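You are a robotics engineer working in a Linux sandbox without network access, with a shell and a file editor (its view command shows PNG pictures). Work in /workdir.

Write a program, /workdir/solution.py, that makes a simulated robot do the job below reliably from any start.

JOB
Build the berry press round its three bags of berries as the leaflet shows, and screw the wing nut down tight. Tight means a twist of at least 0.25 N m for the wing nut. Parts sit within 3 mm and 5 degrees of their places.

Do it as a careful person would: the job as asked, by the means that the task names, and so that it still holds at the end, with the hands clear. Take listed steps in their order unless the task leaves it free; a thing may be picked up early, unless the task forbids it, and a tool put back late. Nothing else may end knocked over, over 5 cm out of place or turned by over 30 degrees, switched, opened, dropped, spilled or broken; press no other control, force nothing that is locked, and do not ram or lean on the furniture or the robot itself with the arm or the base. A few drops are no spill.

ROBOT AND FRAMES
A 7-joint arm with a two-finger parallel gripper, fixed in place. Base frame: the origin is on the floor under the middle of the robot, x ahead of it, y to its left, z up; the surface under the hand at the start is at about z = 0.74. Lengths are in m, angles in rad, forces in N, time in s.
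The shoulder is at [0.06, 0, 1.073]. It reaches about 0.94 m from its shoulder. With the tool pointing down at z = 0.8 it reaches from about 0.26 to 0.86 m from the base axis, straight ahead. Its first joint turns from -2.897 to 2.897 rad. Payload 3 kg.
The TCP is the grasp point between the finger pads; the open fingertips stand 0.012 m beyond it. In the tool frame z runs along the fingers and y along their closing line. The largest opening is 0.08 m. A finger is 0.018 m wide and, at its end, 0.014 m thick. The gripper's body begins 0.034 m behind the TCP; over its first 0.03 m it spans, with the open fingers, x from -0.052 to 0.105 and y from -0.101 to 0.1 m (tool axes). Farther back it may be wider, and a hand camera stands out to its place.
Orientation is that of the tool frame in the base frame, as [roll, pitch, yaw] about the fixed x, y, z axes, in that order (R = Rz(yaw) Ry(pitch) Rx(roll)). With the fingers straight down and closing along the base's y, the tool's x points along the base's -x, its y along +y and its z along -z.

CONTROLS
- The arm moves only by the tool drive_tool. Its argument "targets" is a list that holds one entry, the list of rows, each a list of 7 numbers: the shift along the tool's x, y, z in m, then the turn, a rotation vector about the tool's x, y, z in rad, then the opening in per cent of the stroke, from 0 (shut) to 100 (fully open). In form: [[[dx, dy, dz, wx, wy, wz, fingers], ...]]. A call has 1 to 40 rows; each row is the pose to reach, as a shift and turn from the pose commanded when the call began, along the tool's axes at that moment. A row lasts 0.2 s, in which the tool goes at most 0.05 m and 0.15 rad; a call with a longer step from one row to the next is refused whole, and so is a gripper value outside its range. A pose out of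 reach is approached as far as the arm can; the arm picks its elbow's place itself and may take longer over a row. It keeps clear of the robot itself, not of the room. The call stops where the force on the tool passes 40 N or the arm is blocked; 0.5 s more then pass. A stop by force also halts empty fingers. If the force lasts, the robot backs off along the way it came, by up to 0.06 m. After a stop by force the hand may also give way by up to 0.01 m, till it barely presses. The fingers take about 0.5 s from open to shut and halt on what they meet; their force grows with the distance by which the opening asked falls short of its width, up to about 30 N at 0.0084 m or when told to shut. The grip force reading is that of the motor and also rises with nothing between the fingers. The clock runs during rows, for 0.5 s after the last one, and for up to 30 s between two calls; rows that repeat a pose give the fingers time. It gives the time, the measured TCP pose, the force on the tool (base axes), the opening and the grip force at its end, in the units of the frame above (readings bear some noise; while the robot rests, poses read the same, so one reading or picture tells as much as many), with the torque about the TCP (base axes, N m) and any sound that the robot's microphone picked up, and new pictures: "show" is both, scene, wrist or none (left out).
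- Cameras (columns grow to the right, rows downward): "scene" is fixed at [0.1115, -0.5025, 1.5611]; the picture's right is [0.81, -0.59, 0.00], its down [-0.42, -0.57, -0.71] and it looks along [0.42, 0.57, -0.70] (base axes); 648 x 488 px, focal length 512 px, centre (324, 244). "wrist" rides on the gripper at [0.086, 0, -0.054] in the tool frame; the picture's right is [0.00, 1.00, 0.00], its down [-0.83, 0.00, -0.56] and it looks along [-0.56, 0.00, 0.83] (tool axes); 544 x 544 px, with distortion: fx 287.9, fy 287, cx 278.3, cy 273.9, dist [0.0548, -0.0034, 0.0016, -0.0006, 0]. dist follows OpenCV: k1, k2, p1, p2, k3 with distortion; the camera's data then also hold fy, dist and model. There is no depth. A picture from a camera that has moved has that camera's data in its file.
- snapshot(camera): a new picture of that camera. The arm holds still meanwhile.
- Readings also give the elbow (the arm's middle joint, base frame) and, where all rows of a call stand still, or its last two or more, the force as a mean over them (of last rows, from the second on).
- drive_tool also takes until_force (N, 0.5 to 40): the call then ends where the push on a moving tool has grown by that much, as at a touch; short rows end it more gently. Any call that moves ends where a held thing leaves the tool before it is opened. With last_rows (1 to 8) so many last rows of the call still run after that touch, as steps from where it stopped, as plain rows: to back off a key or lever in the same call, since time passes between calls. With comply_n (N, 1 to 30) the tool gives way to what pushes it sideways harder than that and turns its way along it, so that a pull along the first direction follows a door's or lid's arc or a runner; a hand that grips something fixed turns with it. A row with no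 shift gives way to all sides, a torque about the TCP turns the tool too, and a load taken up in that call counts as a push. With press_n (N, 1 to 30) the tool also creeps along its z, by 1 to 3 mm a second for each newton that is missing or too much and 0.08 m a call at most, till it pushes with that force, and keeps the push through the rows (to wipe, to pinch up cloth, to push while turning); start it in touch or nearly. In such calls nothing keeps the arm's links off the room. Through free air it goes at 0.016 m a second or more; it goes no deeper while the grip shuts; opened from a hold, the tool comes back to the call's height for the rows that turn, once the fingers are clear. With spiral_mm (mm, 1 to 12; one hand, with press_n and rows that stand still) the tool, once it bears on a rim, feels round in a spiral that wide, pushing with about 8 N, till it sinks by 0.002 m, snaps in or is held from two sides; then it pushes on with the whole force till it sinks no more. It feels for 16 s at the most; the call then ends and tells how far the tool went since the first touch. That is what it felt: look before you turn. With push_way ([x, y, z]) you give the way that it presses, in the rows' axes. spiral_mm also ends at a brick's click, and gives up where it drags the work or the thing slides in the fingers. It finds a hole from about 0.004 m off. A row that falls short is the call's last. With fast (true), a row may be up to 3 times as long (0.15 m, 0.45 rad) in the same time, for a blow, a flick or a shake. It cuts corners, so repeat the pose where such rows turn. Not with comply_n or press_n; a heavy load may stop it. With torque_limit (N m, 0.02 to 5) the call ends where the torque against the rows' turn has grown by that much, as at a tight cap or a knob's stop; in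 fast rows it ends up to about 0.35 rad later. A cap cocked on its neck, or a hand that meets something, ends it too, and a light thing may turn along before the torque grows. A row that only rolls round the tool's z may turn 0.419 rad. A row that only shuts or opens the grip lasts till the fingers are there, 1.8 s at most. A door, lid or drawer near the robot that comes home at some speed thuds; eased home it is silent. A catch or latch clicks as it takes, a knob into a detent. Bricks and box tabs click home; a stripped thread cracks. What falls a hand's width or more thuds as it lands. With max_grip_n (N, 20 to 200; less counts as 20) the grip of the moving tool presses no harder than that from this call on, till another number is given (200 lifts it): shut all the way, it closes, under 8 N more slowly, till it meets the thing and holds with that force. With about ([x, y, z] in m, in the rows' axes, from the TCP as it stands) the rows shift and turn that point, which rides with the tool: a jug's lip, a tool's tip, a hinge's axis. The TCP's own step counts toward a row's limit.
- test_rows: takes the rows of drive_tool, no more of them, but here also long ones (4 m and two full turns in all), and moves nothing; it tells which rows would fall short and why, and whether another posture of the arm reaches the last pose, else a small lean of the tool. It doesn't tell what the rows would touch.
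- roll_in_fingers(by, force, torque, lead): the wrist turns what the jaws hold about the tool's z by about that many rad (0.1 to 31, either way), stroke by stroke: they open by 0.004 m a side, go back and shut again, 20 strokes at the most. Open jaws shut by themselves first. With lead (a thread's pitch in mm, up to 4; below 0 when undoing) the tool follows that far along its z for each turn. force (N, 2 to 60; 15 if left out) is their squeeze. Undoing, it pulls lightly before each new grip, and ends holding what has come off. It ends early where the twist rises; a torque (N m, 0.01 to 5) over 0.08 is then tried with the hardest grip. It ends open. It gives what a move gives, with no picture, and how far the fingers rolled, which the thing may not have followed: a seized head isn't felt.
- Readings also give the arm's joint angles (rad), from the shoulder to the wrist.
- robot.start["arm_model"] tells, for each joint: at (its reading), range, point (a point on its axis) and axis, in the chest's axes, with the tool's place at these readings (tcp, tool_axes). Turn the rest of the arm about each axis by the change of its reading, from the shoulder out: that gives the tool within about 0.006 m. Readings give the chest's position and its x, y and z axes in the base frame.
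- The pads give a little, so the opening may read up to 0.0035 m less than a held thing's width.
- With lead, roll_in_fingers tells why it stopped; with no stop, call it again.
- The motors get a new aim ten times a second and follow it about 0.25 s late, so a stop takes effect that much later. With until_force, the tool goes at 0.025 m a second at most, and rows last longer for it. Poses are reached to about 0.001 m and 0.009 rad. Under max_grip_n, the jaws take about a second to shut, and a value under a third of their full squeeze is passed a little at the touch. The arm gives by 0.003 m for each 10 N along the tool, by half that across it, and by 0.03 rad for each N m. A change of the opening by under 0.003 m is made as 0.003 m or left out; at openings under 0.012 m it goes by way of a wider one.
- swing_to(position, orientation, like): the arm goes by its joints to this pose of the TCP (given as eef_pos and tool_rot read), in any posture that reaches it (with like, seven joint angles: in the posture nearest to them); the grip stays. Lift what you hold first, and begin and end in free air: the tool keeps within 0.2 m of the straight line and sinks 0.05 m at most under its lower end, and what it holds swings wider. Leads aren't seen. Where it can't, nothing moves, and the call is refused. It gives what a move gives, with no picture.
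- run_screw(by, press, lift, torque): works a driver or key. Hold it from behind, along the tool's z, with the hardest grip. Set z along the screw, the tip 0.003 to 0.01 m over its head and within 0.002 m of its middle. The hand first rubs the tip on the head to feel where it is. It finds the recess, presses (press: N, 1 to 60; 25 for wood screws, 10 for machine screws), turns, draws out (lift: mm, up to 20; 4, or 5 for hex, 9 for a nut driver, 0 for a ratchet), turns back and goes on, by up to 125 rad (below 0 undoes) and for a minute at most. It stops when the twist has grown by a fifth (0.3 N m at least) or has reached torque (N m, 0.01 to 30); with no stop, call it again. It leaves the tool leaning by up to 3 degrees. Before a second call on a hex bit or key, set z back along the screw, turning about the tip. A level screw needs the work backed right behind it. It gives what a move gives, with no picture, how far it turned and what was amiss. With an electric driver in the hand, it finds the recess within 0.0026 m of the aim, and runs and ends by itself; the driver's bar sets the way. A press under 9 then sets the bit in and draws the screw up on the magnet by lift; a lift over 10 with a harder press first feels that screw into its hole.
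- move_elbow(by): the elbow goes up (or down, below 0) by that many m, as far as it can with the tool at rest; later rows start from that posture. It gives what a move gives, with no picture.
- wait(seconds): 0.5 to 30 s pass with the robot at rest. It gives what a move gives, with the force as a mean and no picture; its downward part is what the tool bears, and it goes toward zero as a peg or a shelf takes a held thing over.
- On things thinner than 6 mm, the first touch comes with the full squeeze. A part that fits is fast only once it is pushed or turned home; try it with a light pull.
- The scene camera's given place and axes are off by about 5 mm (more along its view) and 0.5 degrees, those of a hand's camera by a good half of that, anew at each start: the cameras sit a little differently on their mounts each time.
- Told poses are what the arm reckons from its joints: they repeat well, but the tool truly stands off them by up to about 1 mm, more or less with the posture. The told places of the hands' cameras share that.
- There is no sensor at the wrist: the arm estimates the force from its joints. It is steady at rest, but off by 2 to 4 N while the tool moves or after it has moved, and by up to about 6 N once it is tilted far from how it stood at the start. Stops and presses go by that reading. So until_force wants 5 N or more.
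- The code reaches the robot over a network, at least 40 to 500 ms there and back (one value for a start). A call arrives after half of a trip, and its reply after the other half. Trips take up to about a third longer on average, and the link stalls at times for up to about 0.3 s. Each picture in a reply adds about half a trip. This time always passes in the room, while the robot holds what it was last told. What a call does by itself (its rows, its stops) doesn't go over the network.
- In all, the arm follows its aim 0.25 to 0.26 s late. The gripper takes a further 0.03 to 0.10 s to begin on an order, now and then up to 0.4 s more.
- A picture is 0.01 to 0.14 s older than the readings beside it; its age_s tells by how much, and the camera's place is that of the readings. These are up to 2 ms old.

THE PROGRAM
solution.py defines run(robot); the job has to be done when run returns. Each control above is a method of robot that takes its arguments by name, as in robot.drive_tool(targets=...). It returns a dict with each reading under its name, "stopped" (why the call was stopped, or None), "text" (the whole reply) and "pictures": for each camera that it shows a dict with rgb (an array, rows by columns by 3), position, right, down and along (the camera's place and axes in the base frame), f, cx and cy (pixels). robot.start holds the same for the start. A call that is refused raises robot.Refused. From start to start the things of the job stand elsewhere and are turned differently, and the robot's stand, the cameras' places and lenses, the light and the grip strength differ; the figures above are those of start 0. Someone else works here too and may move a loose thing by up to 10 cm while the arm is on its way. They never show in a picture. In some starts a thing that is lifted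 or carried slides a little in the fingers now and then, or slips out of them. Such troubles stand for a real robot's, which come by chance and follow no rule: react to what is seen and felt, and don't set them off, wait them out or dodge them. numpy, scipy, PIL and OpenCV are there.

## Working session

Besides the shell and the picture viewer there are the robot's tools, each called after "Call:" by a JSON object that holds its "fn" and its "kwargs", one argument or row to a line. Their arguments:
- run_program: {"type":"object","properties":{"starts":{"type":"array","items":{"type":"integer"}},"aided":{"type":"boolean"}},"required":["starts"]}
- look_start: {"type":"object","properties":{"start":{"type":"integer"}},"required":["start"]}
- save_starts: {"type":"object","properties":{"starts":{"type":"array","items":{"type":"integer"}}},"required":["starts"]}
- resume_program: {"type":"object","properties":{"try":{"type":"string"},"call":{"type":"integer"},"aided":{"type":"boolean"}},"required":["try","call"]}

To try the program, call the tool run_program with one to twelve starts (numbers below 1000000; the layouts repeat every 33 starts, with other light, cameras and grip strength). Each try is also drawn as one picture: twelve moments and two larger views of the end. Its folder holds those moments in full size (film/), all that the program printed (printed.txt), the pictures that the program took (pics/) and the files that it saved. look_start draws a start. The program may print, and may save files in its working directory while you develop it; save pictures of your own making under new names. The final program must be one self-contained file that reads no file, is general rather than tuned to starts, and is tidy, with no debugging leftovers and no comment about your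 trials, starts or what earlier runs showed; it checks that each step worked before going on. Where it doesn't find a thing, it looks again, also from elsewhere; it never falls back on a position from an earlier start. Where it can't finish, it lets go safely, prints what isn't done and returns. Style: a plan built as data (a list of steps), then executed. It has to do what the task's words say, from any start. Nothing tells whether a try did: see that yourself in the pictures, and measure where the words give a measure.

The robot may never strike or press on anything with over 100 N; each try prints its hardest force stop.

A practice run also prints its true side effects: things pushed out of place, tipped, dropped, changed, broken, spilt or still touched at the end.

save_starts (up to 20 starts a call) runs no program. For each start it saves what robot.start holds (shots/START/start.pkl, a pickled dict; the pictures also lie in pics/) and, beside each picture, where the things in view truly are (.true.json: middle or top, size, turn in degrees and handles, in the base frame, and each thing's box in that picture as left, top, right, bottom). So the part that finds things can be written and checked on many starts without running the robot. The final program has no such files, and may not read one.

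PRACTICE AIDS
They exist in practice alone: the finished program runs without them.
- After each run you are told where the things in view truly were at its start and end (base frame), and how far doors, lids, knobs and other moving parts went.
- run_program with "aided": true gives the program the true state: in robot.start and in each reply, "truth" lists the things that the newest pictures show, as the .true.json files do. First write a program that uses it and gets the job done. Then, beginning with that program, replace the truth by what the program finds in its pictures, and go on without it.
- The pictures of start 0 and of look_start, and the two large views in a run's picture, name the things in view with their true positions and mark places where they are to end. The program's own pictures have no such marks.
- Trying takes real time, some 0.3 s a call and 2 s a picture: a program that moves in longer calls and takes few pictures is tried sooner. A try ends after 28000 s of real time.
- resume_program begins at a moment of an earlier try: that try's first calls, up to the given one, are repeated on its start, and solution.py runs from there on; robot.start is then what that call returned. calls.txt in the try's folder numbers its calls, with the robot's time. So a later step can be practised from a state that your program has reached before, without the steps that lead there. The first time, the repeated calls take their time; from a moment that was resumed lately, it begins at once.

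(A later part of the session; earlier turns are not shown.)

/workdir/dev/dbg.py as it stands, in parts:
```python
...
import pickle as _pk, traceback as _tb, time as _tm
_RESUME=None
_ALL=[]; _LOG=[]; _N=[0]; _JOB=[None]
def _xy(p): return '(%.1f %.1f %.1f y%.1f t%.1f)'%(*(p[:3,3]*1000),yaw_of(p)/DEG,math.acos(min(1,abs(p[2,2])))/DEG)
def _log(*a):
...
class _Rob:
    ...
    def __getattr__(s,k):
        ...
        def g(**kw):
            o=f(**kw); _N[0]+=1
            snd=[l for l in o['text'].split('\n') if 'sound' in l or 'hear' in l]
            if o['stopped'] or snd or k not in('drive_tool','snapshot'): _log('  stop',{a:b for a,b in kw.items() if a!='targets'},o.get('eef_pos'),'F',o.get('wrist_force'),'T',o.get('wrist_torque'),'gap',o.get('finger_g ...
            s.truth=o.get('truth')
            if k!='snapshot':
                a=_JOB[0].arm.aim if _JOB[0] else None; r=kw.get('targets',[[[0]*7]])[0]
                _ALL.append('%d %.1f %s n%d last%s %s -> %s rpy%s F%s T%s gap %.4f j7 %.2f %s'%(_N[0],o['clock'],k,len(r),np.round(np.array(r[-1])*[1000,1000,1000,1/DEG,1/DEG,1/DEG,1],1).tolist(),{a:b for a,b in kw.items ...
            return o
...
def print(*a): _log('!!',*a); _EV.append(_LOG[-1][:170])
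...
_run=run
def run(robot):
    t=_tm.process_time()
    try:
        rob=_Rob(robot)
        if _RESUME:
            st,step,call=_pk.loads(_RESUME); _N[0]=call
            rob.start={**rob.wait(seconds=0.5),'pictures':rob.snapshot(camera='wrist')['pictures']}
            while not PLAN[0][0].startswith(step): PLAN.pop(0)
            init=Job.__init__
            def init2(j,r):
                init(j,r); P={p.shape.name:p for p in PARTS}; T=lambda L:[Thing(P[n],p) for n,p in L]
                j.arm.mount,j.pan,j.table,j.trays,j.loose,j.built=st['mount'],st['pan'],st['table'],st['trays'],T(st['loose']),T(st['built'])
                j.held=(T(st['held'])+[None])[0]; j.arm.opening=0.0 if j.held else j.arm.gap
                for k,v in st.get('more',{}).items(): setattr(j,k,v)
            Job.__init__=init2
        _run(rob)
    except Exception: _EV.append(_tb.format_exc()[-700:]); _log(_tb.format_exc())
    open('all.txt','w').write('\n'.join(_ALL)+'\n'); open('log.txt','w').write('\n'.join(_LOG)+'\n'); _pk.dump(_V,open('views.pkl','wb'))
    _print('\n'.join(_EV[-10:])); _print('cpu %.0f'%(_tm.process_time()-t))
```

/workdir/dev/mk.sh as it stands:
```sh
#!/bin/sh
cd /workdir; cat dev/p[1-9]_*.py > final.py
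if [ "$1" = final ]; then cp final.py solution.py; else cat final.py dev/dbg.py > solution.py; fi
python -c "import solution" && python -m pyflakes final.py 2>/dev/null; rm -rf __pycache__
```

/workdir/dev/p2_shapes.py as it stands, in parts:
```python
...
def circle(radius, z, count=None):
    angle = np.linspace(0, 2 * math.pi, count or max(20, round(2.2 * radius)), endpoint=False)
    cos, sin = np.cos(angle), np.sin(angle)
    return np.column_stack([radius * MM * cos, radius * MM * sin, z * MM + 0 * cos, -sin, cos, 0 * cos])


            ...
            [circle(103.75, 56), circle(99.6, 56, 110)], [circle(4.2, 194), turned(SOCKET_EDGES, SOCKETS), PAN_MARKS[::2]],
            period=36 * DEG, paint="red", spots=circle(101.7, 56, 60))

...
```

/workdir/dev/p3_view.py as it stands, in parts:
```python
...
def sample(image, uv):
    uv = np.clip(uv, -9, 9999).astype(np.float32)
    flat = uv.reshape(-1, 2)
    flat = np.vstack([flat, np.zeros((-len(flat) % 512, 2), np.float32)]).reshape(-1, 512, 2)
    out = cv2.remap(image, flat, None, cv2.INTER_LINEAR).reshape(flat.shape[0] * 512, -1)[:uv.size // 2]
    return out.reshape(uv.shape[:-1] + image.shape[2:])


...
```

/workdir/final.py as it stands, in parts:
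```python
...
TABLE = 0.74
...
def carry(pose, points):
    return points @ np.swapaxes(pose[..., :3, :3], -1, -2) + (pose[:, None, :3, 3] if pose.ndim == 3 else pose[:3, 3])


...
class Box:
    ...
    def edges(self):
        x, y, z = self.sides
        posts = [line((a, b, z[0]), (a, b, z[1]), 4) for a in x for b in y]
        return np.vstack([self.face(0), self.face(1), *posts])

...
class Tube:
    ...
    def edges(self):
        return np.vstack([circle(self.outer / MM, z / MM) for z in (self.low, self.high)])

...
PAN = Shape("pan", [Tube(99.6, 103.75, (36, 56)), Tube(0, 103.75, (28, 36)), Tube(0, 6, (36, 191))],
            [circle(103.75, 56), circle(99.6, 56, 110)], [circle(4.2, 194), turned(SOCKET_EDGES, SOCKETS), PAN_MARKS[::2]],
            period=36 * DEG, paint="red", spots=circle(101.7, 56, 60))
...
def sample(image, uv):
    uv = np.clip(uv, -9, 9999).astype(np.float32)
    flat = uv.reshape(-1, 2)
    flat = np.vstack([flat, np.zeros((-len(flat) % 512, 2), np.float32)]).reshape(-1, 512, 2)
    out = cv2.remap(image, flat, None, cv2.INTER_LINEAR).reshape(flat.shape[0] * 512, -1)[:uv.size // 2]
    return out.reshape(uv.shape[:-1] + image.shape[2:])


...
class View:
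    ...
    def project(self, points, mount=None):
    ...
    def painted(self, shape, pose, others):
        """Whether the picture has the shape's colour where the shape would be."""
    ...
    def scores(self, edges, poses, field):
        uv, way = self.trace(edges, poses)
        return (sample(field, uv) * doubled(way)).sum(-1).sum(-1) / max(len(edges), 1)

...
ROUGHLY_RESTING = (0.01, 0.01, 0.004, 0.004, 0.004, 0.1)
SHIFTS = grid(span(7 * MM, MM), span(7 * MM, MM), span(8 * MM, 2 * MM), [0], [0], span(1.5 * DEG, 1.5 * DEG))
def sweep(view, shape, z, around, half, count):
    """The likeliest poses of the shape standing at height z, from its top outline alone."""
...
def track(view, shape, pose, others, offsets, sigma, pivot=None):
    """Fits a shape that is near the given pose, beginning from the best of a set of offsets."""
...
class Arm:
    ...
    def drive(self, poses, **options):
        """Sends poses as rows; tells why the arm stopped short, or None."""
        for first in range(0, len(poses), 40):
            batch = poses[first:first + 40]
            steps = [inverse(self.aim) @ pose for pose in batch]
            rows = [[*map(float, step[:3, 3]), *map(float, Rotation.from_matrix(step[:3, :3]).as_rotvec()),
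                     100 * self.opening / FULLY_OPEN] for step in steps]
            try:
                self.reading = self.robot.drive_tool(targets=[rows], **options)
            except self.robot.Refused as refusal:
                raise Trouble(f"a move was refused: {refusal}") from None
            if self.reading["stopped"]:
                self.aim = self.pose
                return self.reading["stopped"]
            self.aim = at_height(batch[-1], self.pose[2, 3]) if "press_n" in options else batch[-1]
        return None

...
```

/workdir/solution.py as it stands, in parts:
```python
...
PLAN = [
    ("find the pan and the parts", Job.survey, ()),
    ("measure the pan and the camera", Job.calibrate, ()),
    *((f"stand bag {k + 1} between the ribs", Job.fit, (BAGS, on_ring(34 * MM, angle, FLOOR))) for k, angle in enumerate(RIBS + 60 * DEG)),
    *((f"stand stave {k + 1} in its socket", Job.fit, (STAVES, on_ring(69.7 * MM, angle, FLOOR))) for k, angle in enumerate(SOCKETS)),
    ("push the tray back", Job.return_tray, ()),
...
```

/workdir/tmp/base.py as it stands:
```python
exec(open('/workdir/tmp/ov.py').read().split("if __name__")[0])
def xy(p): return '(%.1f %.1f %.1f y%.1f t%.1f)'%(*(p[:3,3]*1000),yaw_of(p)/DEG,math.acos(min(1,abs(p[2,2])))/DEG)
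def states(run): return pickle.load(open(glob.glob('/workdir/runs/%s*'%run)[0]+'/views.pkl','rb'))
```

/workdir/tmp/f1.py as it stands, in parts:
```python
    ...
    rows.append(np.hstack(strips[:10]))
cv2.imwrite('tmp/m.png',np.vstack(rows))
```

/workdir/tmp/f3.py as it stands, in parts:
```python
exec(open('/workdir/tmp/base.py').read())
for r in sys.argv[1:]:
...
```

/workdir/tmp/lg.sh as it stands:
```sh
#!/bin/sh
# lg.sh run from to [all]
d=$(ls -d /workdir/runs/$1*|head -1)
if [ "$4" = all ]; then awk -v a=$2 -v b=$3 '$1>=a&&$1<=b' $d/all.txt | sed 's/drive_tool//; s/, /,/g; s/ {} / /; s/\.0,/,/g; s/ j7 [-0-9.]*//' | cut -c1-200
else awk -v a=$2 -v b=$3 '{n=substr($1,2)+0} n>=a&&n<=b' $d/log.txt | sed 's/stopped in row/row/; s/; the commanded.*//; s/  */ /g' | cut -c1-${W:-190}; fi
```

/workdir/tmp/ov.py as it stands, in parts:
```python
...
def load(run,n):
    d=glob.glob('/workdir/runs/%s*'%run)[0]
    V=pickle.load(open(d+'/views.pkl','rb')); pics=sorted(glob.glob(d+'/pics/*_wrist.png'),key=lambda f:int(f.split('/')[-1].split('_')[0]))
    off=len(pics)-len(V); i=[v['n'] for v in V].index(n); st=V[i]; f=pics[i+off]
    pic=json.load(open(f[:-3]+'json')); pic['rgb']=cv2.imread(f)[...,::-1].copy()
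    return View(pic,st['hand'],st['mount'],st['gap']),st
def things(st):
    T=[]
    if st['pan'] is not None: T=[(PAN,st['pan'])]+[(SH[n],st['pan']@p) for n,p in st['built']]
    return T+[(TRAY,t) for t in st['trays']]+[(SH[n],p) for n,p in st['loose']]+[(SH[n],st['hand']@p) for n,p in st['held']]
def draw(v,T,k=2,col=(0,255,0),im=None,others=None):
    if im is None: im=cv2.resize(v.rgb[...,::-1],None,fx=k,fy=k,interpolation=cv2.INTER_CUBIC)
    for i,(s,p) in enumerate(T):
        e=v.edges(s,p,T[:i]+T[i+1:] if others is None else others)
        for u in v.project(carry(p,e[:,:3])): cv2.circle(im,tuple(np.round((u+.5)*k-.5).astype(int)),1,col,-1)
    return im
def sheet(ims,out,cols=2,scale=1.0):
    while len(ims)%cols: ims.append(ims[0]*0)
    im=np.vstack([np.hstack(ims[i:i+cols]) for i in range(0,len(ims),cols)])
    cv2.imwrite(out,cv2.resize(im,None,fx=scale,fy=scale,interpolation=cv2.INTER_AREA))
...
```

```bash
cd /workdir; cat > tmp/c2.py <<'E'
exec(open('/workdir/tmp/base.py').read())
ims=[]
for r,n in (('022_start17',8),('022_start15',24),('022_start18',45),('022_start11',321)):
    v,st=load(r,n); ims.append(draw(v,things(st)))
    if n in(8,24):
        for p in sweep(v,PAN,TABLE,st['pan'][:3,3],0.15,6): print(xy(p),v.painted(PAN,p,[]),'%.2f'%v.scores(v.edges(PAN,p,[]),p,v.soft))
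        p,s=track(v,PAN,st['pan'],[],SHIFTS,ROUGHLY_RESTING); print('track',s,xy(p),v.painted(PAN,p,[]))
        sp=carry(p,PAN.spots); t=sample(v.tone,v.project(sp)); print(np.round(np.percentile(t[:,0]-t[:,1],[10,50,90]),2),np.round(np.percentile(t[:,2]-t[:,1],[10,50,90]),2),np.exp(np.median(t,0))-20)
sheet(ims,'tmp/m.png',2,0.7)
E
python tmp/c2.py
```

```text
(507.8 169.4 740.0 y0.0 t0.0) False 0.60
(523.0 131.4 740.0 y0.0 t0.0) True 0.22
(505.9 142.8 740.0 y0.0 t0.0) True 0.19
(504.0 127.6 740.0 y0.0 t0.0) True 0.18
(483.1 169.4 740.0 y0.0 t0.0) True 0.21
(486.9 123.8 740.0 y0.0 t0.0) True 0.16
track 0.8920793326901826 (505.9 169.3 733.5 y177.8 t0.4) True
[0.5  0.95 0.98] [-0.21 -0.16 -0.08] [136.15088   41.694706  29.747158]
(653.0 46.9 740.0 y0.0 t0.0) False 0.37
(656.8 90.6 740.0 y0.0 t0.0) False 0.12
(647.3 84.9 740.0 y0.0 t0.0) False 0.17
(654.9 77.3 740.0 y0.0 t0.0) True 0.21
(637.8 88.7 740.0 y0.0 t0.0) False 0.18
(656.8 -0.7 740.0 y0.0 t0.0) True 0.12
track 0.8639118482897077 (649.7 46.6 732.0 y-16.9 t0.3) True
[0.14 0.81 0.89] [-0.21 -0.14 -0.03] [162.01363   62.372055  48.3145  ]
```

```bash
cd /workdir; awk '$1>=33&&$1<=52' runs/022_start18/all.txt | sed 's/drive_tool//; s/, /,/g; s/ {} / /; s/\.0,/,/g' | cut -c1-170; sed -n 36,40p runs/022_start18/calls.txt | cut -c1-400; ls runs/022_start18; python - <<'E'
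import pickle
s=pickle.load(open('/workdir/shots/18/start.pkl','rb'))
print({k:v for k,v in s.items() if k not in('pictures','arm_model','text')})
print([ (j['range']) for j in s['arm_model']['joints']] if 'joints' in s['arm_model'] else s['arm_model'])
E
```

```text
33 85.5  n8 last[25.9,-0.3,-81,0,0,0,73.1] -> [545.1,108,930.5] rpy[0.3,-17.8,-151.2] F[0.1,0.2,1.6] T[0.13,0.11,-0.02] gap 0.0582 j7 -2.92 
35 89.3  n16 last[250.3,-216.9,130,-2.4,-4.7,8.2,85.6] -> [678.7,414.9,906.5] rpy[0.1,-13.2,-159.4] F[-0.2,-0.1,0.7] T[0.17,0.06,-0.03] gap 0.0683 j7 -2.29 
37 90.5  n5 last[-2.2,-12.9,70.9,-0.2,-0.2,0.6,85.6] -> [678.7,415,904.1] rpy[0.1,-13.3,-159.8] F[0.6,-0.8,0.3] T[0.17,0.19,0.12] gap 0.0683 j7 -2.29 
38 91.3  n4 last[13.5,-13.1,3.1,0,0,0,85.6] -> [678.6,415,904.1] rpy[0.1,-13.3,-159.8] F[0.6,-0.9,0.2] T[0.17,0.2,0.12] gap 0.0683 j7 -2.29 
39 92.1  n4 last[13.6,-13,3.1,0,0,0,85.6] -> [678.6,415,904.1] rpy[0.1,-13.3,-159.8] F[0.7,-0.8,0.2] T[0.17,0.21,0.12] gap 0.0683 j7 -2.29 
40 93.0  n4 last[13.6,-13,3.1,0,0,0,85.6] -> [678.6,415,904.1] rpy[0.1,-13.3,-159.8] F[0.6,-0.9,0.2] T[0.17,0.2,0.13] gap 0.0683 j7 -2.29 
41 100.4  n37 last[-20.7,0,89.7,0,-0,0,85.6] {'until_force': 10} -> [679,414.8,828.8] rpy[0.8,-13.7,-159.9] F[0.1,0,0.9] T[0.2,0.16,0.04] gap 0.0683 j7 -2.29 stopped in r
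42 101.5  n2 last[0,0,0,0,0,0,85.6] -> [679.1,414.8,829.1] rpy[0.7,-13.7,-159.9] F[0.6,-0.1,0.4] T[0.2,0.15,0.03] gap 0.0683 j7 -2.29 
43 102.9  n4 last[11.2,0,-48.7,0,0,0,85.6] -> [678.6,414.1,879.0] rpy[0.7,-13.7,-159.9] F[1.6,-1,0.6] T[0.24,0.24,0.06] gap 0.0683 j7 -2.28 
44 105.0  n7 last[-39.8,39.1,-12.5,0,-0,-0,85.6] -> [653.4,363.1,881.4] rpy[0.7,-13.7,-159.9] F[0.1,0.3,0.3] T[0.2,0.04,0.0] gap 0.0683 j7 -2.23 
46 107.0  n6 last[44.1,-52.9,57.1,-0.7,-0.7,0.1,85.6] -> [678.9,414,848.4] rpy[0.1,-13.2,-159.9] F[0,-0.1,-1.0] T[0.18,0,-0.01] gap 0.0683 j7 -2.28 
47 107.8  n4 last[14.4,-14.6,3.3,0,0,0,85.6] -> [678.9,413.9,848.3] rpy[0.1,-13.3,-159.9] F[0,0,-1.0] T[0.16,0,-0.01] gap 0.0683 j7 -2.28 
48 108.6  n4 last[14.4,-14.7,3.3,0,0,0,85.6] -> [678.9,414,848.4] rpy[0.1,-13.3,-159.9] F[0,0,-1.0] T[0.16,0,-0.01] gap 0.0683 j7 -2.28 
49 109.4  n4 last[14.4,-14.6,3.3,0,0,0,85.6] -> [678.9,414,848.4] rpy[0.1,-13.3,-159.9] F[0,0,-0.9] T[0.17,0.01,-0.01] gap 0.0683 j7 -2.28 
50 112.5  n15 last[-8.2,0,35.5,0,-0,-0,85.6] {'until_force': 10} -> [678.7,414.5,828.9] rpy[0.7,-13.3,-159.8] F[1.4,0.7,0.6] T[0.14,0.21,0.04] gap 0.0683 j7 -2.30 stopped
51 113.5  n2 last[0,0,0,0,0,0,85.6] -> [678.7,414.5,829.2] rpy[0.3,-13.2,-160.0] F[0.9,0.9,1.2] T[0.14,0.21,0.01] gap 0.0683 j7 -2.29 
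52 115.0  n4 last[11.2,0,-48.7,0,0,0,85.6] -> [679,414,878.6] rpy[0.2,-13.1,-160.0] F[0.9,-0.2,-0.3] T[0.05,0.11,0.02] gap 0.0683 j7 -2.28 
36 89.4 s snapshot
37 90.5 s drive_tool
38 91.3 s drive_tool
39 92.1 s drive_tool
40 93.0 s drive_tool
all.txt
calls.txt
film
film.png
log.txt
pics
printed.txt
solution.py
views.pkl
{'stopped': None, 'clock': 0.0, 'eef_pos': [0.4115, 0.3788, 1.0232], 'tool_rot': [3.142, -0.002, 3.14], 'wrist_force': [0.0, 0.0, 0.0], 'wrist_torque': [0.0, 0.0, 0.0], 'finger_gap': 0.08, 'grip_force': 0.0, 'joint angles': [0.806, -0.035, 0.016, 2.243, 0.003, 0.937, 0.822], 'elbow': [0.108, 0.052, 1.392], 'chest position': [0.0002, 0.0002, 1.0731], 'chest axes': [[1.0, 0.0, 0.0], [0.0, 1.0, 0.0], [0.0, 0.0, 1.0]]}
{'at': [0.80721, -0.03578, 0.01518, 2.24205, 0.00262, 0.93637, 0.82275], 'range': [[-2.86234, 2.86234], [-1.72788, 1.72788], [-2.86234, 2.86234], [0.10472, 3.03687], [-2.86234, 2.86234], [-0.57596, 3.12414], [-3.64774, 2.07694]], 'point': [[0.06, 0.0, 0.0], [0.06, 0.0, 0.0], [0.0522, -0.0082, 0.3158], [0.1083, 0.0522, 0.3187], [0.352, 0.3145, 0.1572], [0.352, 0.3145, 0.1572], [0.4118, 0.3789, 0.0501]], 'axis': [[0.0, 0.0, 1.0], [-0.7224, 0.6915, 0.0], [-0.0247, -0.0258, 0.9994], [-0.7327, 0.6805, -0.0005], [0.5479, 0.5894, -0.5936], [-0.7317, 0.6817, 0.0016], [-0.002, 0.0002, -1.0]], 'slides': [False, False, False, False, False, False, False], 'tcp': [0.4116, 0.3789, -0.0499], 'tool_axes': [[-1.0, 0.002, 0.002], [0.002, 1.0, 0.0002], [-0.002, 0.0002, -1.0]]}
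```

View /workdir/runs/022_start18/film.png

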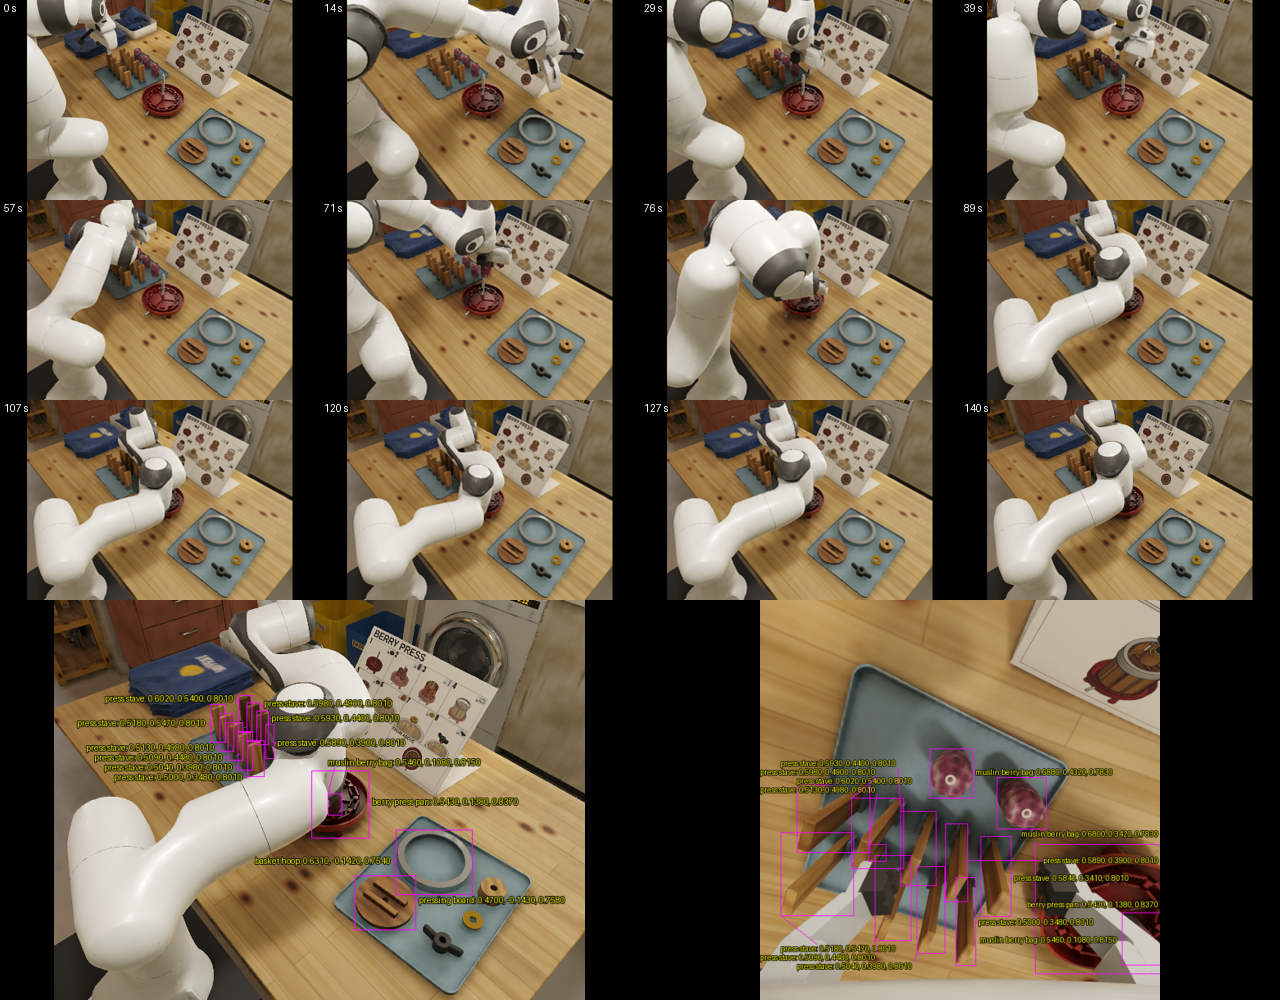

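```bash
cd /workdir; cat final.py > solution.py; cat >> solution.py <<'E'
def run(robot):
    def p(t,o): print(t,o['eef_pos'],o['tool_rot'],o['joint angles'],o['elbow'],(o['stopped'] or '')[:200])
    p('start',robot.start); print(robot.start['text'][:900])
    o=robot.move_elbow(by=0.3); p('elbow',o); print(o['text'][:600])
    o=robot.move_elbow(by=0.3); p('elbow',o); print(o['text'][:300])
    o=robot.drive_tool(targets=[[[0,0,0,0,0,0,80]]*2]); p('still',o)
E
```

```text
(no output)
```

Call:
{"fn": "resume_program", "kwargs": {
  "try": "022_start18",
  "call": 35
}}

```text
start 18: the program ran to its end; ended at 93 s after 3 calls; force stops 0; side effects: none; picture: runs/023_start18/film.png
truly, at the start (base frame, m): berry press pan middle [0.543, 0.138, 0.837], turned -81.0 degrees; muslin berry bag middle [0.696, 0.521, 0.783], turned -95.0 degrees; muslin berry bag middle [0.688, 0.432, 0.783], turned -95.0 degrees; muslin berry bag middle [0.68, 0.342, 0.783], turned -95.0 degrees; press stave middle [0.517, 0.547, 0.801], turned -95.0 degrees; press stave middle [0.513, 0.498, 0.801], turned -95.0 degrees; press stave middle [0.509, 0.448, 0.801], turned -95.0 degrees; press stave middle [0.504, 0.398, 0.801], turned -95.0 degrees; press stave middle [0.5, 0.348, 0.801], turned -95.0 degrees; press stave middle [0.602, 0.54, 0.801], turned -95.0 degrees; press stave middle [0.598, 0.49, 0.801], turned -95.0 degrees; press stave middle [0.593, 0.44, 0.801], turned -95.0 degrees; press stave middle [0.589, 0.39, 0.801], turned -95.0 degrees; press stave middle [0.584, 0.341, 0.801], turned -95.0 degrees; basket hoop middle [0.631, -0.142, 0.754], turned -84.0 degrees; pressing board middle [0.47, -0.143, 0.758], turned -84.0 degrees
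truly, at the end (base frame, m): berry press pan middle [0.543, 0.138, 0.837], turned -81.0 degrees; muslin berry bag middle [0.546, 0.108, 0.815], turned -76.0 degrees; muslin berry bag middle [0.688, 0.432, 0.783], turned -95.0 degrees; muslin berry bag middle [0.68, 0.342, 0.783], turned -95.0 degrees; press stave middle [0.517, 0.547, 0.801], turned -95.0 degrees; press stave middle [0.513, 0.498, 0.801], turned -95.0 degrees; press stave middle [0.509, 0.448, 0.801], turned -95.0 degrees; press stave middle [0.504, 0.398, 0.801], turned -95.0 degrees; press stave middle [0.5, 0.348, 0.801], turned -95.0 degrees; press stave middle [0.602, 0.54, 0.801], turned -95.0 degrees; press stave middle [0.598, 0.49, 0.801], turned -95.0 degrees; press stave middle [0.593, 0.44, 0.801], turned -95.0 degrees; press stave middle [0.589, 0.39, 0.801], turned -95.0 degrees; press stave middle [0.584, 0.341, 0.801], turned -95.0 degrees; basket hoop middle [0.631, -0.142, 0.754], turned -84.0 degrees; pressing board middle [0.47, -0.143, 0.758], turned -84.0 degrees
start [0.6786, 0.4149, 0.9065] [-3.14, -0.23, 0.36] [2.857, -1.477, -1.614, 1.478, -1.642, 1.381, -2.293] [0.3852, -0.0099, 1.0991] 
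clock: 89.3
eef_pos: [0.6786, 0.4149, 0.9065]
tool_rot: [-3.14, -0.23, 0.36]
wrist_force: [-0.2, -0.1, 0.7]
wrist_torque: [0.17, 0.06, -0.03]
finger_gap: 0.0683
grip_force: 0.0
joint angles: [2.857, -1.477, -1.614, 1.478, -1.642, 1.381, -2.293]
elbow: [0.3852, -0.0099, 1.0991]
out of reach, approached as far as the arm can: row 13 (row 13: joint 1 at its end (1 is at the shoulder); short by 0.022 m and 0.0 rad)
joints allow a turn about the tool's z of: [4.363, -1.222]
chest position: [0.0002, 0.0002, 1.0731]
chest axes: [[1.0, -0.0001, 0.0], [0.0001, 1.0, 0.0], [0.0, 0.0, 1.0]]
elbow [0.6785, 0.4149, 0.907] [-3.14, -0.232, 0.361] [2.855, -1.475, -1.613, 1.48, -1.642, 1.381, -2.293] [0.3849, -0.0101, 1.0999] 
clock: 90.2
eef_pos: [0.6785, 0.4149, 0.907]
tool_rot: [-3.14, -0.232, 0.361]
wrist_force: [-0.2, 0.0, 0.7]
wrist_torque: [0.16, 0.06, -0.03]
finger_gap: 0.0683
grip_force: 0.0
joint angles: [2.855, -1.475, -1.613, 1.48, -1.642, 1.381, -2.293]
elbow: [0.3849, -0.0101, 1.0999]
out of reach, approached as far as the arm can: row 1
chest position: [0.0002, 0.0002, 1.0731]
chest axes: [[1.0, 0.0, 0.0], [0.0, 1.0, 0.0], [0.0, 0.0, 1.0]]
elbow [0.6785, 0.4149, 0.9069] [-3.138, -0.232, 0.361] [2.855, -1.475, -1.613, 1.48, -1.642, 1.381, -2.295] [0.3849, -0.0101, 1.0999] 
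clock: 91.1
eef_pos: [0.6785, 0.4149, 0.9069]
tool_rot: [-3.138, -0.232, 0.361]
wrist_force: [-0.2, -0.1, 0.8]
wrist_torque: [0.17, 0.07, -0.03]
finger_gap: 0.0683
grip_force: 0.0
joint angles: [2.855, -1.475, -1.613, 1.48, -1.642, 1.381, -2.295]
elbow: [0.3849, -0.0101, 1.0999]
out of reach, approa
still [0.6785, 0.4149, 0.9069] [-3.138, -0.232, 0.361] [2.855, -1.475, -1.613, 1.48, -1.642, 1.381, -2.293] [0.3849, -0.0101, 1.0999]
```

```bash
cd /workdir; python - <<'E'
s=open('dev/dbg.py').read()
s=s.replace("gap %.4f j7 %.2f %s'","gap %.4f J%s %s'").replace("o.get('joint angles',o.get('joint_angles',[0]))[-1],(o['stopped'] or '')[:60])","np.round(o['joint angles'],2).tolist(),(o['stopped'] or '')[:60]+(' SHORT' if 'out of reach' in o['text'] else ''))")
s=s.replace("_RESUME=None\n","_RESUME=None\n_STOP=None\n")
s=s.replace("        _run(rob)\n","        while _STOP and any(p[0].startswith(_STOP) for p in PLAN): PLAN.pop()\n        _run(rob)\n")
open('dev/dbg.py','w').write(s)
def sub(f,*pairs):
    s=open(f).read()
    for a,b in pairs:
        assert s.count(a)==1,(f,a,s.count(a)); s=s.replace(a,b)
    open(f,'w').write(s)
sub('dev/p2_shapes.py',("spots=circle(101.7, 56, 60))","spots=np.vstack([circle(101.7, 56, 30), circle(89, 36, 60)]))"))
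sub('dev/p3_view.py',("np.zeros((-len(flat) % 512, 2), np.float32)","np.zeros((512 - len(flat) % 512, 2), np.float32)"))
E
sed -i 's/ j7 \[-0-9.\]\*/ J\\[[^]]*\\]/' tmp/lg.sh; dev/mk.sh; sed -i "s/^_STOP=None/_STOP='stand bag 2'/" solution.py
```

```text
(no output)
```

Call:
{"fn": "run_program", "kwargs": {
  "starts": [18,17]
}}

```text
start 18: the program ran to its end; ended at 82 s after 33 calls; force stops 0; side effects: none; picture: runs/024_start18/film.png
truly, at the start (base frame, m): berry press pan middle [0.543, 0.138, 0.837], turned -81.0 degrees; muslin berry bag middle [0.696, 0.521, 0.783], turned -95.0 degrees; muslin berry bag middle [0.688, 0.432, 0.783], turned -95.0 degrees; muslin berry bag middle [0.68, 0.342, 0.783], turned -95.0 degrees; press stave middle [0.517, 0.547, 0.801], turned -95.0 degrees; press stave middle [0.513, 0.498, 0.801], turned -95.0 degrees; press stave middle [0.509, 0.448, 0.801], turned -95.0 degrees; press stave middle [0.504, 0.398, 0.801], turned -95.0 degrees; press stave middle [0.5, 0.348, 0.801], turned -95.0 degrees; press stave middle [0.602, 0.54, 0.801], turned -95.0 degrees; press stave middle [0.598, 0.49, 0.801], turned -95.0 degrees; press stave middle [0.593, 0.44, 0.801], turned -95.0 degrees; press stave middle [0.589, 0.39, 0.801], turned -95.0 degrees; press stave middle [0.584, 0.341, 0.801], turned -95.0 degrees; basket hoop middle [0.631, -0.142, 0.754], turned -84.0 degrees; pressing board middle [0.47, -0.143, 0.758], turned -84.0 degrees
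truly, at the end (base frame, m): berry press pan middle [0.543, 0.138, 0.837], turned -81.0 degrees; muslin berry bag middle [0.546, 0.108, 0.815], turned -77.0 degrees; muslin berry bag middle [0.68, 0.342, 0.783], turned -95.0 degrees; press stave middle [0.517, 0.547, 0.801], turned -95.0 degrees; press stave middle [0.509, 0.448, 0.801], turned -95.0 degrees; press stave middle [0.504, 0.398, 0.801], turned -95.0 degrees; press stave middle [0.5, 0.348, 0.801], turned -95.0 degrees; press stave middle [0.593, 0.44, 0.801], turned -95.0 degrees; press stave middle [0.589, 0.39, 0.801], turned -95.0 degrees; press stave middle [0.584, 0.341, 0.801], turned -95.0 degrees; basket hoop middle [0.631, -0.142, 0.754], turned -84.0 degrees; pressing board middle [0.47, -0.143, 0.758], turned -84.0 degrees; pressing block middle [0.653, -0.277, 0.759], turned -84.0 degrees; thrust washer middle [0.569, -0.289, 0.755], turned -84.0 degrees; wing nut middle [0.482, -0.279, 0.76], turned -84.0 degrees; berry press leaflet middle [0.905, 0.194, 0.873], turned -93.0 degrees
[33 82s] !! The press is built and the wing nut is tight.
cpu 14

start 17: the program ran to its end; ended at 124 s after 50 calls; force stops 0; side effects: none; picture: runs/024_start17/film.png
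truly, at the start (base frame, m): berry press pan middle [0.494, 0.173, 0.837], turned -92.0 degrees; muslin berry bag middle [0.704, 0.578, 0.783], turned -96.0 degrees; muslin berry bag middle [0.694, 0.489, 0.783], turned -96.0 degrees; muslin berry bag middle [0.684, 0.399, 0.783], turned -96.0 degrees; press stave middle [0.526, 0.608, 0.801], turned -96.0 degrees; press stave middle [0.52, 0.558, 0.801], turned -96.0 degrees; press stave middle [0.515, 0.508, 0.801], turned -96.0 degrees; press stave middle [0.51, 0.458, 0.801], turned -96.0 degrees; press stave middle [0.504, 0.409, 0.801], turned -96.0 degrees; press stave middle [0.61, 0.598, 0.801], turned -96.0 degrees; press stave middle [0.605, 0.549, 0.801], turned -96.0 degrees; press stave middle [0.6, 0.499, 0.801], turned -96.0 degrees; press stave middle [0.594, 0.449, 0.801], turned -96.0 degrees; press stave middle [0.589, 0.4, 0.801], turned -96.0 degrees; basket hoop middle [0.629, -0.106, 0.754], turned -91.0 degrees; pressing board middle [0.469, -0.087, 0.758], turned -91.0 degrees
truly, at the end (base frame, m): berry press pan middle [0.494, 0.173, 0.837], turned -92.0 degrees; muslin berry bag middle [0.489, 0.144, 0.815], turned -109.0 degrees; muslin berry bag middle [0.676, 0.49, 0.783], turned -96.0 degrees; muslin berry bag middle [0.667, 0.401, 0.783], turned -96.0 degrees; press stave middle [0.509, 0.609, 0.801], turned -97.0 degrees; press stave middle [0.503, 0.56, 0.801], turned -97.0 degrees; press stave middle [0.497, 0.51, 0.801], turned -96.0 degrees; press stave middle [0.492, 0.46, 0.801], turned -96.0 degrees; press stave middle [0.486, 0.41, 0.801], turned -96.0 degrees; press stave middle [0.576, 0.451, 0.801], turned -96.0 degrees; press stave middle [0.571, 0.401,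 0.801], turned -96.0 degrees; basket hoop middle [0.629, -0.106, 0.754], turned -91.0 degrees; pressing board middle [0.469, -0.087, 0.758], turned -91.0 degrees; pressing block middle [0.634, -0.243, 0.759], turned -91.0 degrees; thrust washer middle [0.549, -0.245, 0.755], turned -91.0 degrees; wing nut middle [0.464, -0.224, 0.76], turned -91.0 degrees
[50 124s] !! The press is built and the wing nut is tight.
cpu 23
```

```bash
cd /workdir; for r in 024_start18 024_start17; do sed 's/drive_tool//; s/ last\[[^]]*\]//; s/ F\[[^]]*\] T\[[^]]*\] gap [0-9.]*//; s/, /,/g; s/{[^}]*}//' runs/$r/all.txt | cut -c1-140 | head -22; echo; done
```

```text
1 7.2  n33  -> [583.7,431.7,1093.3] rpy[0.2,-17.0,-162.3] J[0.57,0.25,0.15,1.77,-0.2,0.86,-2.63] 
3 10.6  n13  -> [561.1,137.3,1093.9] rpy[-0.2,-17.3,173.2] J[0.42,-0.23,-0.12,2.35,-0.22,0.76,-2.58] 
5 14.1  n13  -> [573.5,-153.1,1093.8] rpy[0.1,-17.0,141.2] J[0.13,-0.19,-0.39,2.29,-0.27,0.77,-2.55] 
7 27.6  n13  -> [546.8,138.5,989.7] rpy[0.0,0.2,-174.2] J[0.44,-0.02,-0.16,2.32,-0.0,0.85,-2.96] 
9 32.4  n18  -> [554.5,149.0,989.5] rpy[0.2,-11.4,100.6] J[0.46,0.02,-0.11,2.26,-0.25,0.9,-1.25] 
11 37.5  n19  -> [584.2,150.2,999.7] rpy[0.0,-22.9,15.8] J[0.44,0.3,-0.18,1.81,0.05,1.44,-0.03] 
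13 40.7  n9  -> [528.6,134.3,980.1] rpy[-0.1,8.6,15.9] J[0.45,-0.11,-0.18,2.5,-0.03,0.6,0.02] 
15 45.5  n18  -> [561.3,134.0,990.1] rpy[0.2,0.1,-74.0] J[0.38,0.02,-0.12,2.27,0.0,0.86,1.55] 
17 55.0  n40  -> [694.1,520.2,884.1] rpy[-0.2,-17.0,-170.1] J[0.48,1.03,0.39,1.08,-0.62,0.88,-2.31] 
18 55.9  n1  -> [694.0,520.0,883.9] rpy[-0.2,-17.0,-170.2] J[0.48,1.03,0.39,1.08,-0.62,0.88,-2.31] 
20 57.6  n4  -> [694.7,522.2,836.7] rpy[0.1,-17.1,-169.9] J[0.49,1.11,0.37,1.04,-0.64,0.83,-2.3] 
21 60.3  n10  -> [694.6,521.9,812.5] rpy[0.1,-17.1,-169.9] J[0.5,1.16,0.36,1.02,-0.65,0.8,-2.3] 
22 61.5  n2  -> [694.7,521.7,812.8] rpy[0.2,-17.1,-169.9] J[0.5,1.16,0.36,1.02,-0.65,0.8,-2.3] 
23 62.7  n3  -> [695.4,522.0,837.5] rpy[0.1,-17.1,-169.9] J[0.49,1.11,0.37,1.04,-0.64,0.83,-2.31] 
24 67.2  n19  -> [544.9,109.1,1021.8] rpy[0.1,-17.1,-151.6] J[-0.11,-0.21,0.33,2.52,0.29,0.55,-3.65] 
26 72.5  n9  -> [544.0,108.1,866.6] rpy[0.1,-17.6,-151.7] J[2.01,-0.59,-1.98,2.47,-1.25,0.38,-2.57] 
28 74.2  n4  -> [544.8,108.5,866.6] rpy[0.2,-17.6,-151.7] J[2.02,-0.6,-1.98,2.47,-1.25,0.38,-2.57] 
29 77.0  n11  -> [545.3,108.5,845.4] rpy[0.2,-17.6,-151.7] J[2.09,-0.63,-2.07,2.44,-1.35,0.37,-2.5] stopped in row 11: the force on the tool
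30 78.2  n2  -> [545.3,108.5,845.4] rpy[0.2,-17.6,-151.7] J[2.09,-0.63,-2.08,2.44,-1.35,0.37,-2.5] 
31 80.4  n8  -> [544.7,108.3,930.1] rpy[0.2,-17.6,-151.7] J[1.74,-0.58,-1.65,2.51,-1.03,0.5,-2.74] 
33 82.1  n4  -> [544.3,108.0,1039.2] rpy[0.2,-17.6,-151.6] J[1.48,-0.7,-1.23,2.45,-0.85,0.8,-2.84] 

1 7.2  n33  -> [582.2,431.0,1093.2] rpy[0.0,-16.9,-162.1] J[0.67,0.24,0.05,1.78,-0.17,0.86,-2.65] 
3 10.5  n13  -> [559.4,137.0,1092.9] rpy[0.3,-17.2,172.9] J[0.52,-0.24,-0.22,2.36,-0.25,0.76,-2.56] 
5 13.7  n13  -> [572.2,-151.9,1092.7] rpy[-0.1,-17.2,141.4] J[0.23,-0.21,-0.48,2.3,-0.31,0.78,-2.52] 
7 27.2  n14  -> [498.4,167.8,990.0] rpy[0.1,-0.2,-169.4] J[0.61,-0.13,-0.25,2.44,-0.04,0.82,-2.93] 
9 32.0  n18  -> [503.9,179.2,989.8] rpy[0.0,-11.7,106.1] J[0.53,-0.08,-0.09,2.38,-0.27,0.89,-1.23] 
11 36.9  n19  -> [533.9,184.6,999.9] rpy[0.0,-22.6,21.5] J[0.49,0.19,-0.12,1.96,0.02,1.38,-0.02] 
13 39.9  n9  -> [480.5,164.6,980.1] rpy[-0.0,8.4,21.1] J[0.48,-0.22,-0.11,2.61,-0.04,0.6,0.03] 
15 44.7  n18  -> [514.9,167.5,989.8] rpy[-0.0,0.1,-68.6] J[0.33,-0.08,0.02,2.39,0.0,0.83,1.55] 
17 50.0  n20  -> [562.4,475.3,1060.4] rpy[0.1,0.0,42.9] J[0.58,0.47,0.23,1.45,-0.11,1.23,0.07] 
19 54.6  n15  -> [441.1,517.3,788.1] rpy[0.0,7.9,-6.3] J[0.9,0.68,0.04,1.88,-0.29,0.53,1.3] 
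20 57.7  n13  -> [441.1,516.6,758.5] rpy[0.0,7.9,-6.2] J[0.91,0.75,0.03,1.86,-0.3,0.49,1.31] 
21 60.9  n13  -> [413.4,519.9,760.0] rpy[-0.1,8.1,-6.4] J[0.96,0.72,0.02,1.91,-0.31,0.46,1.36] 
22 61.8  n2  -> [415.6,519.4,758.0] rpy[-0.0,7.9,-6.2] J[0.95,0.72,0.02,1.9,-0.31,0.47,1.35] 
23 63.2  n4  -> [415.1,519.6,808.5] rpy[-0.0,7.9,-6.3] J[0.94,0.61,0.04,1.94,-0.29,0.54,1.33] 
24 70.6  n34  -> [582.3,428.0,1085.9] rpy[-0.1,-17.0,-162.4] J[0.22,0.28,0.54,1.79,-0.34,0.86,-2.54] 
26 73.9  n13  -> [558.8,134.2,1085.0] rpy[0.2,-17.3,173.2] J[-0.03,-0.24,0.3,2.38,-0.06,0.71,-2.7] 
28 77.2  n13  -> [570.3,-153.8,1085.2] rpy[-0.2,-17.0,141.6] J[-0.28,-0.18,0.01,2.32,-0.17,0.74,-2.63] 
30 91.2  n25  -> [687.9,580.2,882.0] rpy[-0.1,-20.9,-140.0] J[0.52,1.15,0.43,0.92,-0.53,0.79,-2.89] 
32 92.9  n4  -> [687.6,580.3,837.5] rpy[-0.0,-20.9,-140.0] J[0.54,1.23,0.41,0.88,-0.54,0.74,-2.89] 
33 94.3  n4  -> [686.9,578.8,837.5] rpy[-0.0,-20.9,-140.0] J[0.53,1.22,0.41,0.9,-0.54,0.74,-2.88] 
34 95.6  n4  -> [686.5,580.9,837.2] rpy[-0.0,-20.9,-140.0] J[0.54,1.23,0.41,0.89,-0.54,0.74,-2.88] 
35 97.0  n4  -> [686.7,579.1,837.8] rpy[-0.0,-20.9,-140.0] J[0.53,1.22,0.41,0.9,-0.54,0.74,-2.88] 
```

```bash
cd /workdir; for s in 11 12 20; do echo == $s; grep -B4 -A3 -E "passed|over 40|limit" runs/022_start$s/log.txt | grep -v "track pan" | sed 's/stopped in row/row/; s/; the commanded.*//; s/  */ /g' | cut -c1-230 | grep -B4 -A3 -v torque_limit | head -0; grep -n "stop {}" runs/022_start$s/log.txt | cut -c1-260; done; W=150 tmp/lg.sh 022_start11 294 313 | grep -v "track pan"; tmp/lg.sh 022_start11 300 325 all | cut -c1-150
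```

```text
== 11
== 12
168:[266 582s]   stop {} [0.4962, -0.1498, 0.7724] F [1.6, 2.4, -0.5] T [0.09, 0.21, -0.1] gap 0.0456 stopped in row 1: the force on the tool passed its limit at 40 N (the readings are from after the stop); the commanded pose is now the measured one 
== 20
[295 540s] track block held 0.72 n 83 [-0.5 -0.1 -0.8] [-0.7 0. -0. ]
[295 540s] held (-0.4 0.2 24.2 y-70.0 t0.7)
[297 542s] stop {'until_force': 9.0} [0.5596, 0.1565, 0.9069] F [-1.1, -1.7, 1.8] T [0.2, -0.02, 0.12] gap 0.0504 row 26: touch
[297 548s] in (0.3 0.3 0.6 y-0.0 t0.1) F [-1.1, -1.7, 1.8]
[300 551s] track block 0.82 n 113 [0.7 0.4 1.4] [ 0.3 -0.3 -0. ]
[300 551s] STEP put the washer on the block
[302 556s] close True washer (556.8 -268.4 744.0 y-0.0 t0.0) hand (558.9 -272.3 832.6 y-69.9 t0.1)
[308 566s] track washer held 0.72 n 58 [ 1. 0.1 -6.6] [-0.2 -1.7 -0. ]
[308 566s] held (0.6 0.1 6.1 y-70.0 t1.7)
[313 572s] stop {'until_force': 9.0} [0.5591, 0.1583, 0.9356] F [-0.3, -0.7, 1.2] T [0.0, 0.17, 0.24] gap 0.0381 row 8: touch
301 555.8  n18 last[400.6,154.5,157.7,-0.7,0,0.7,71.8] -> [558.9,-272.3,832.6] rpy[-0.1,-0.1,110.1] F[-0.3,-1.5,1.0] T[0.3,0.23,0.12] gap 0.0574 j7 -2
303 557.7  n5 last[-4.2,-0.1,64.1,0,-0,0,71.8] -> [557.3,-268.4,768.6] rpy[-0.1,-0.1,110.1] F[0.1,0.6,-0.4] T[-0.05,-0.08,0.16] gap 0.0574 j7 -2.56 
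304 559.5  n6 last[0,0,14.6,0,-0,0,71.8] {'until_force': 10} -> [557.5,-268.8,756.7] rpy[0.1,-0.1,110.1] F[-3.2,2.2,6.9] T[0.06,0.13,0.28] gap 0.0570 
305 560.6  n2 last[0,0,0,0,0,0,0.0] -> [557.5,-269.5,756.8] rpy[0.1,-0.1,110.0] F[-0.7,0.1,6.4] T[0.09,0.4,0.15] gap 0.0385 j7 -2.57 
306 561.8  n3 last[0,0,-25,0,-0,0,0.0] -> [557.2,-268.3,779.1] rpy[-0,-0.1,110.1] F[0.9,-1,-1.8] T[0.09,0.1,0.07] gap 0.0385 j7 -2.55 
307 566.2  n19 last[-398.4,-147.6,-188.3,0,0,-0.6,0.0] -> [559.9,156.4,966.6] rpy[0.1,-0.2,110.4] F[-0.2,-1.3,-1.2] T[0.03,0.07,0.15] gap 0.0385 j7 -1
309 567.8  n4 last[-0.8,-0.2,18.6,0.2,1.7,-0,0.0] -> [559.3,157.9,948.4] rpy[0,-1.8,110.9] F[-0.6,-0.7,-0.7] T[-0.02,0.07,0.04] gap 0.0385 j7 -1.57 
310 569.2  n4 last[0.6,0.2,0,0,0,0,0.0] -> [559.5,156.5,947.9] rpy[0,-1.8,110.9] F[-0.2,-1.1,0.9] T[0.12,-0.11,0.05] gap 0.0385 j7 -1.58 
311 570.5  n4 last[-0.8,-0.1,-0,0,0,0,0.0] -> [558.7,157.2,948.1] rpy[0,-1.8,110.9] F[1,-0.8,0.7] T[0.07,0.16,0.25] gap 0.0385 j7 -1.58 
312 571.9  n4 last[0.2,-0.6,0,0,0,0,0.0] -> [559.5,157.6,948.2] rpy[0,-1.8,110.9] F[-1,-0.4,-0.4] T[-0.07,0,0.11] gap 0.0385 j7 -1.57 
313 574.1  n10 last[-0.7,0.1,22.5,-0,-0,-0,0.0] {'until_force': 9.0} -> [559.1,158.3,935.6] rpy[0,-1.8,110.9] F[-0.3,-0.7,1.2] T[0,0.17,0.24] gap 0.03
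314 575.2  n3 last[0.4,-0,-12.6,0,0,0,0.0] -> [559.9,157,948.2] rpy[0,-1.8,110.9] F[0.4,0.6,-1.1] T[-0.07,0.13,0.05] gap 0.0381 j7 -1.58 
315 577.1  n6 last[0.3,0.4,-12,-0,-0,-0,0.0] -> [559.6,157.4,960.8] rpy[0,-1.8,110.9] F[0.6,-0.7,-1.1] T[0.11,0.14,0.12] gap 0.0381 j7 -1.58 
317 578.7  n4 last[-2.6,0.4,13.9,0.4,3.4,0,0.0] -> [558.3,159.3,946.4] rpy[0.5,-5.2,110.7] F[0.4,-1.5,-0.4] T[0.32,0.28,0.24] gap 0.0381 j7 -1.49 
318 581.1  n9 last[-1.8,0.2,20.4,-0,-0,0,0.0] {'until_force': 9.0} -> [558.1,159.3,926.3] rpy[0.5,-5.2,110.7] F[0.8,0.1,-1.9] T[0.15,0.34,0.07] gap 0.
319 582.5  n4 last[1.8,-0.2,-20,0,0,0,0.0] -> [558,159.5,946.1] rpy[0.5,-5.2,110.7] F[1.6,-0.7,-1.5] T[0.21,0.31,-0.03] gap 0.0381 j7 -1.49 
320 584.3  n6 last[1.1,-0.1,-12.4,0,0,0,0.0] -> [558,159.7,958.9] rpy[0.5,-5.2,110.7] F[0.3,0.4,-1.4] T[0.05,0.11,0.31] gap 0.0381 j7 -1.50 
322 585.9  n4 last[-1.4,0.1,12.7,0.2,-0.3,0.1,0.0] -> [558,159.9,945.7] rpy[1,-5,110.7] F[0.3,-1,-1.6] T[0.12,0.18,0.07] gap 0.0381 j7 -1.49 
323 587.3  n4 last[0.8,-1.1,0.1,0,0,0,0.0] -> [559.7,159.6,945.7] rpy[1,-5,110.7] F[0,-0.5,-1.5] T[-0.03,0.12,0.04] gap 0.0381 j7 -1.49 
324 589.5  n8 last[-1.7,0.3,19.9,-0,-0,0,0.0] {'until_force': 9.0} -> [559.1,159.1,926.0] rpy[1,-5,110.6] F[-0.2,-0.8,-0.7] T[0.06,-0.08,0.15] gap 0.0
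325 590.6  n3 last[1.7,-0.3,-19.6,0,0,0,0.0] -> [559.5,159.9,945.4] rpy[1,-5,110.7] F[-0.1,-0.7,-2.2] T[0.09,0.07,-0.07] gap 0.0381 j7 -1.49 
```

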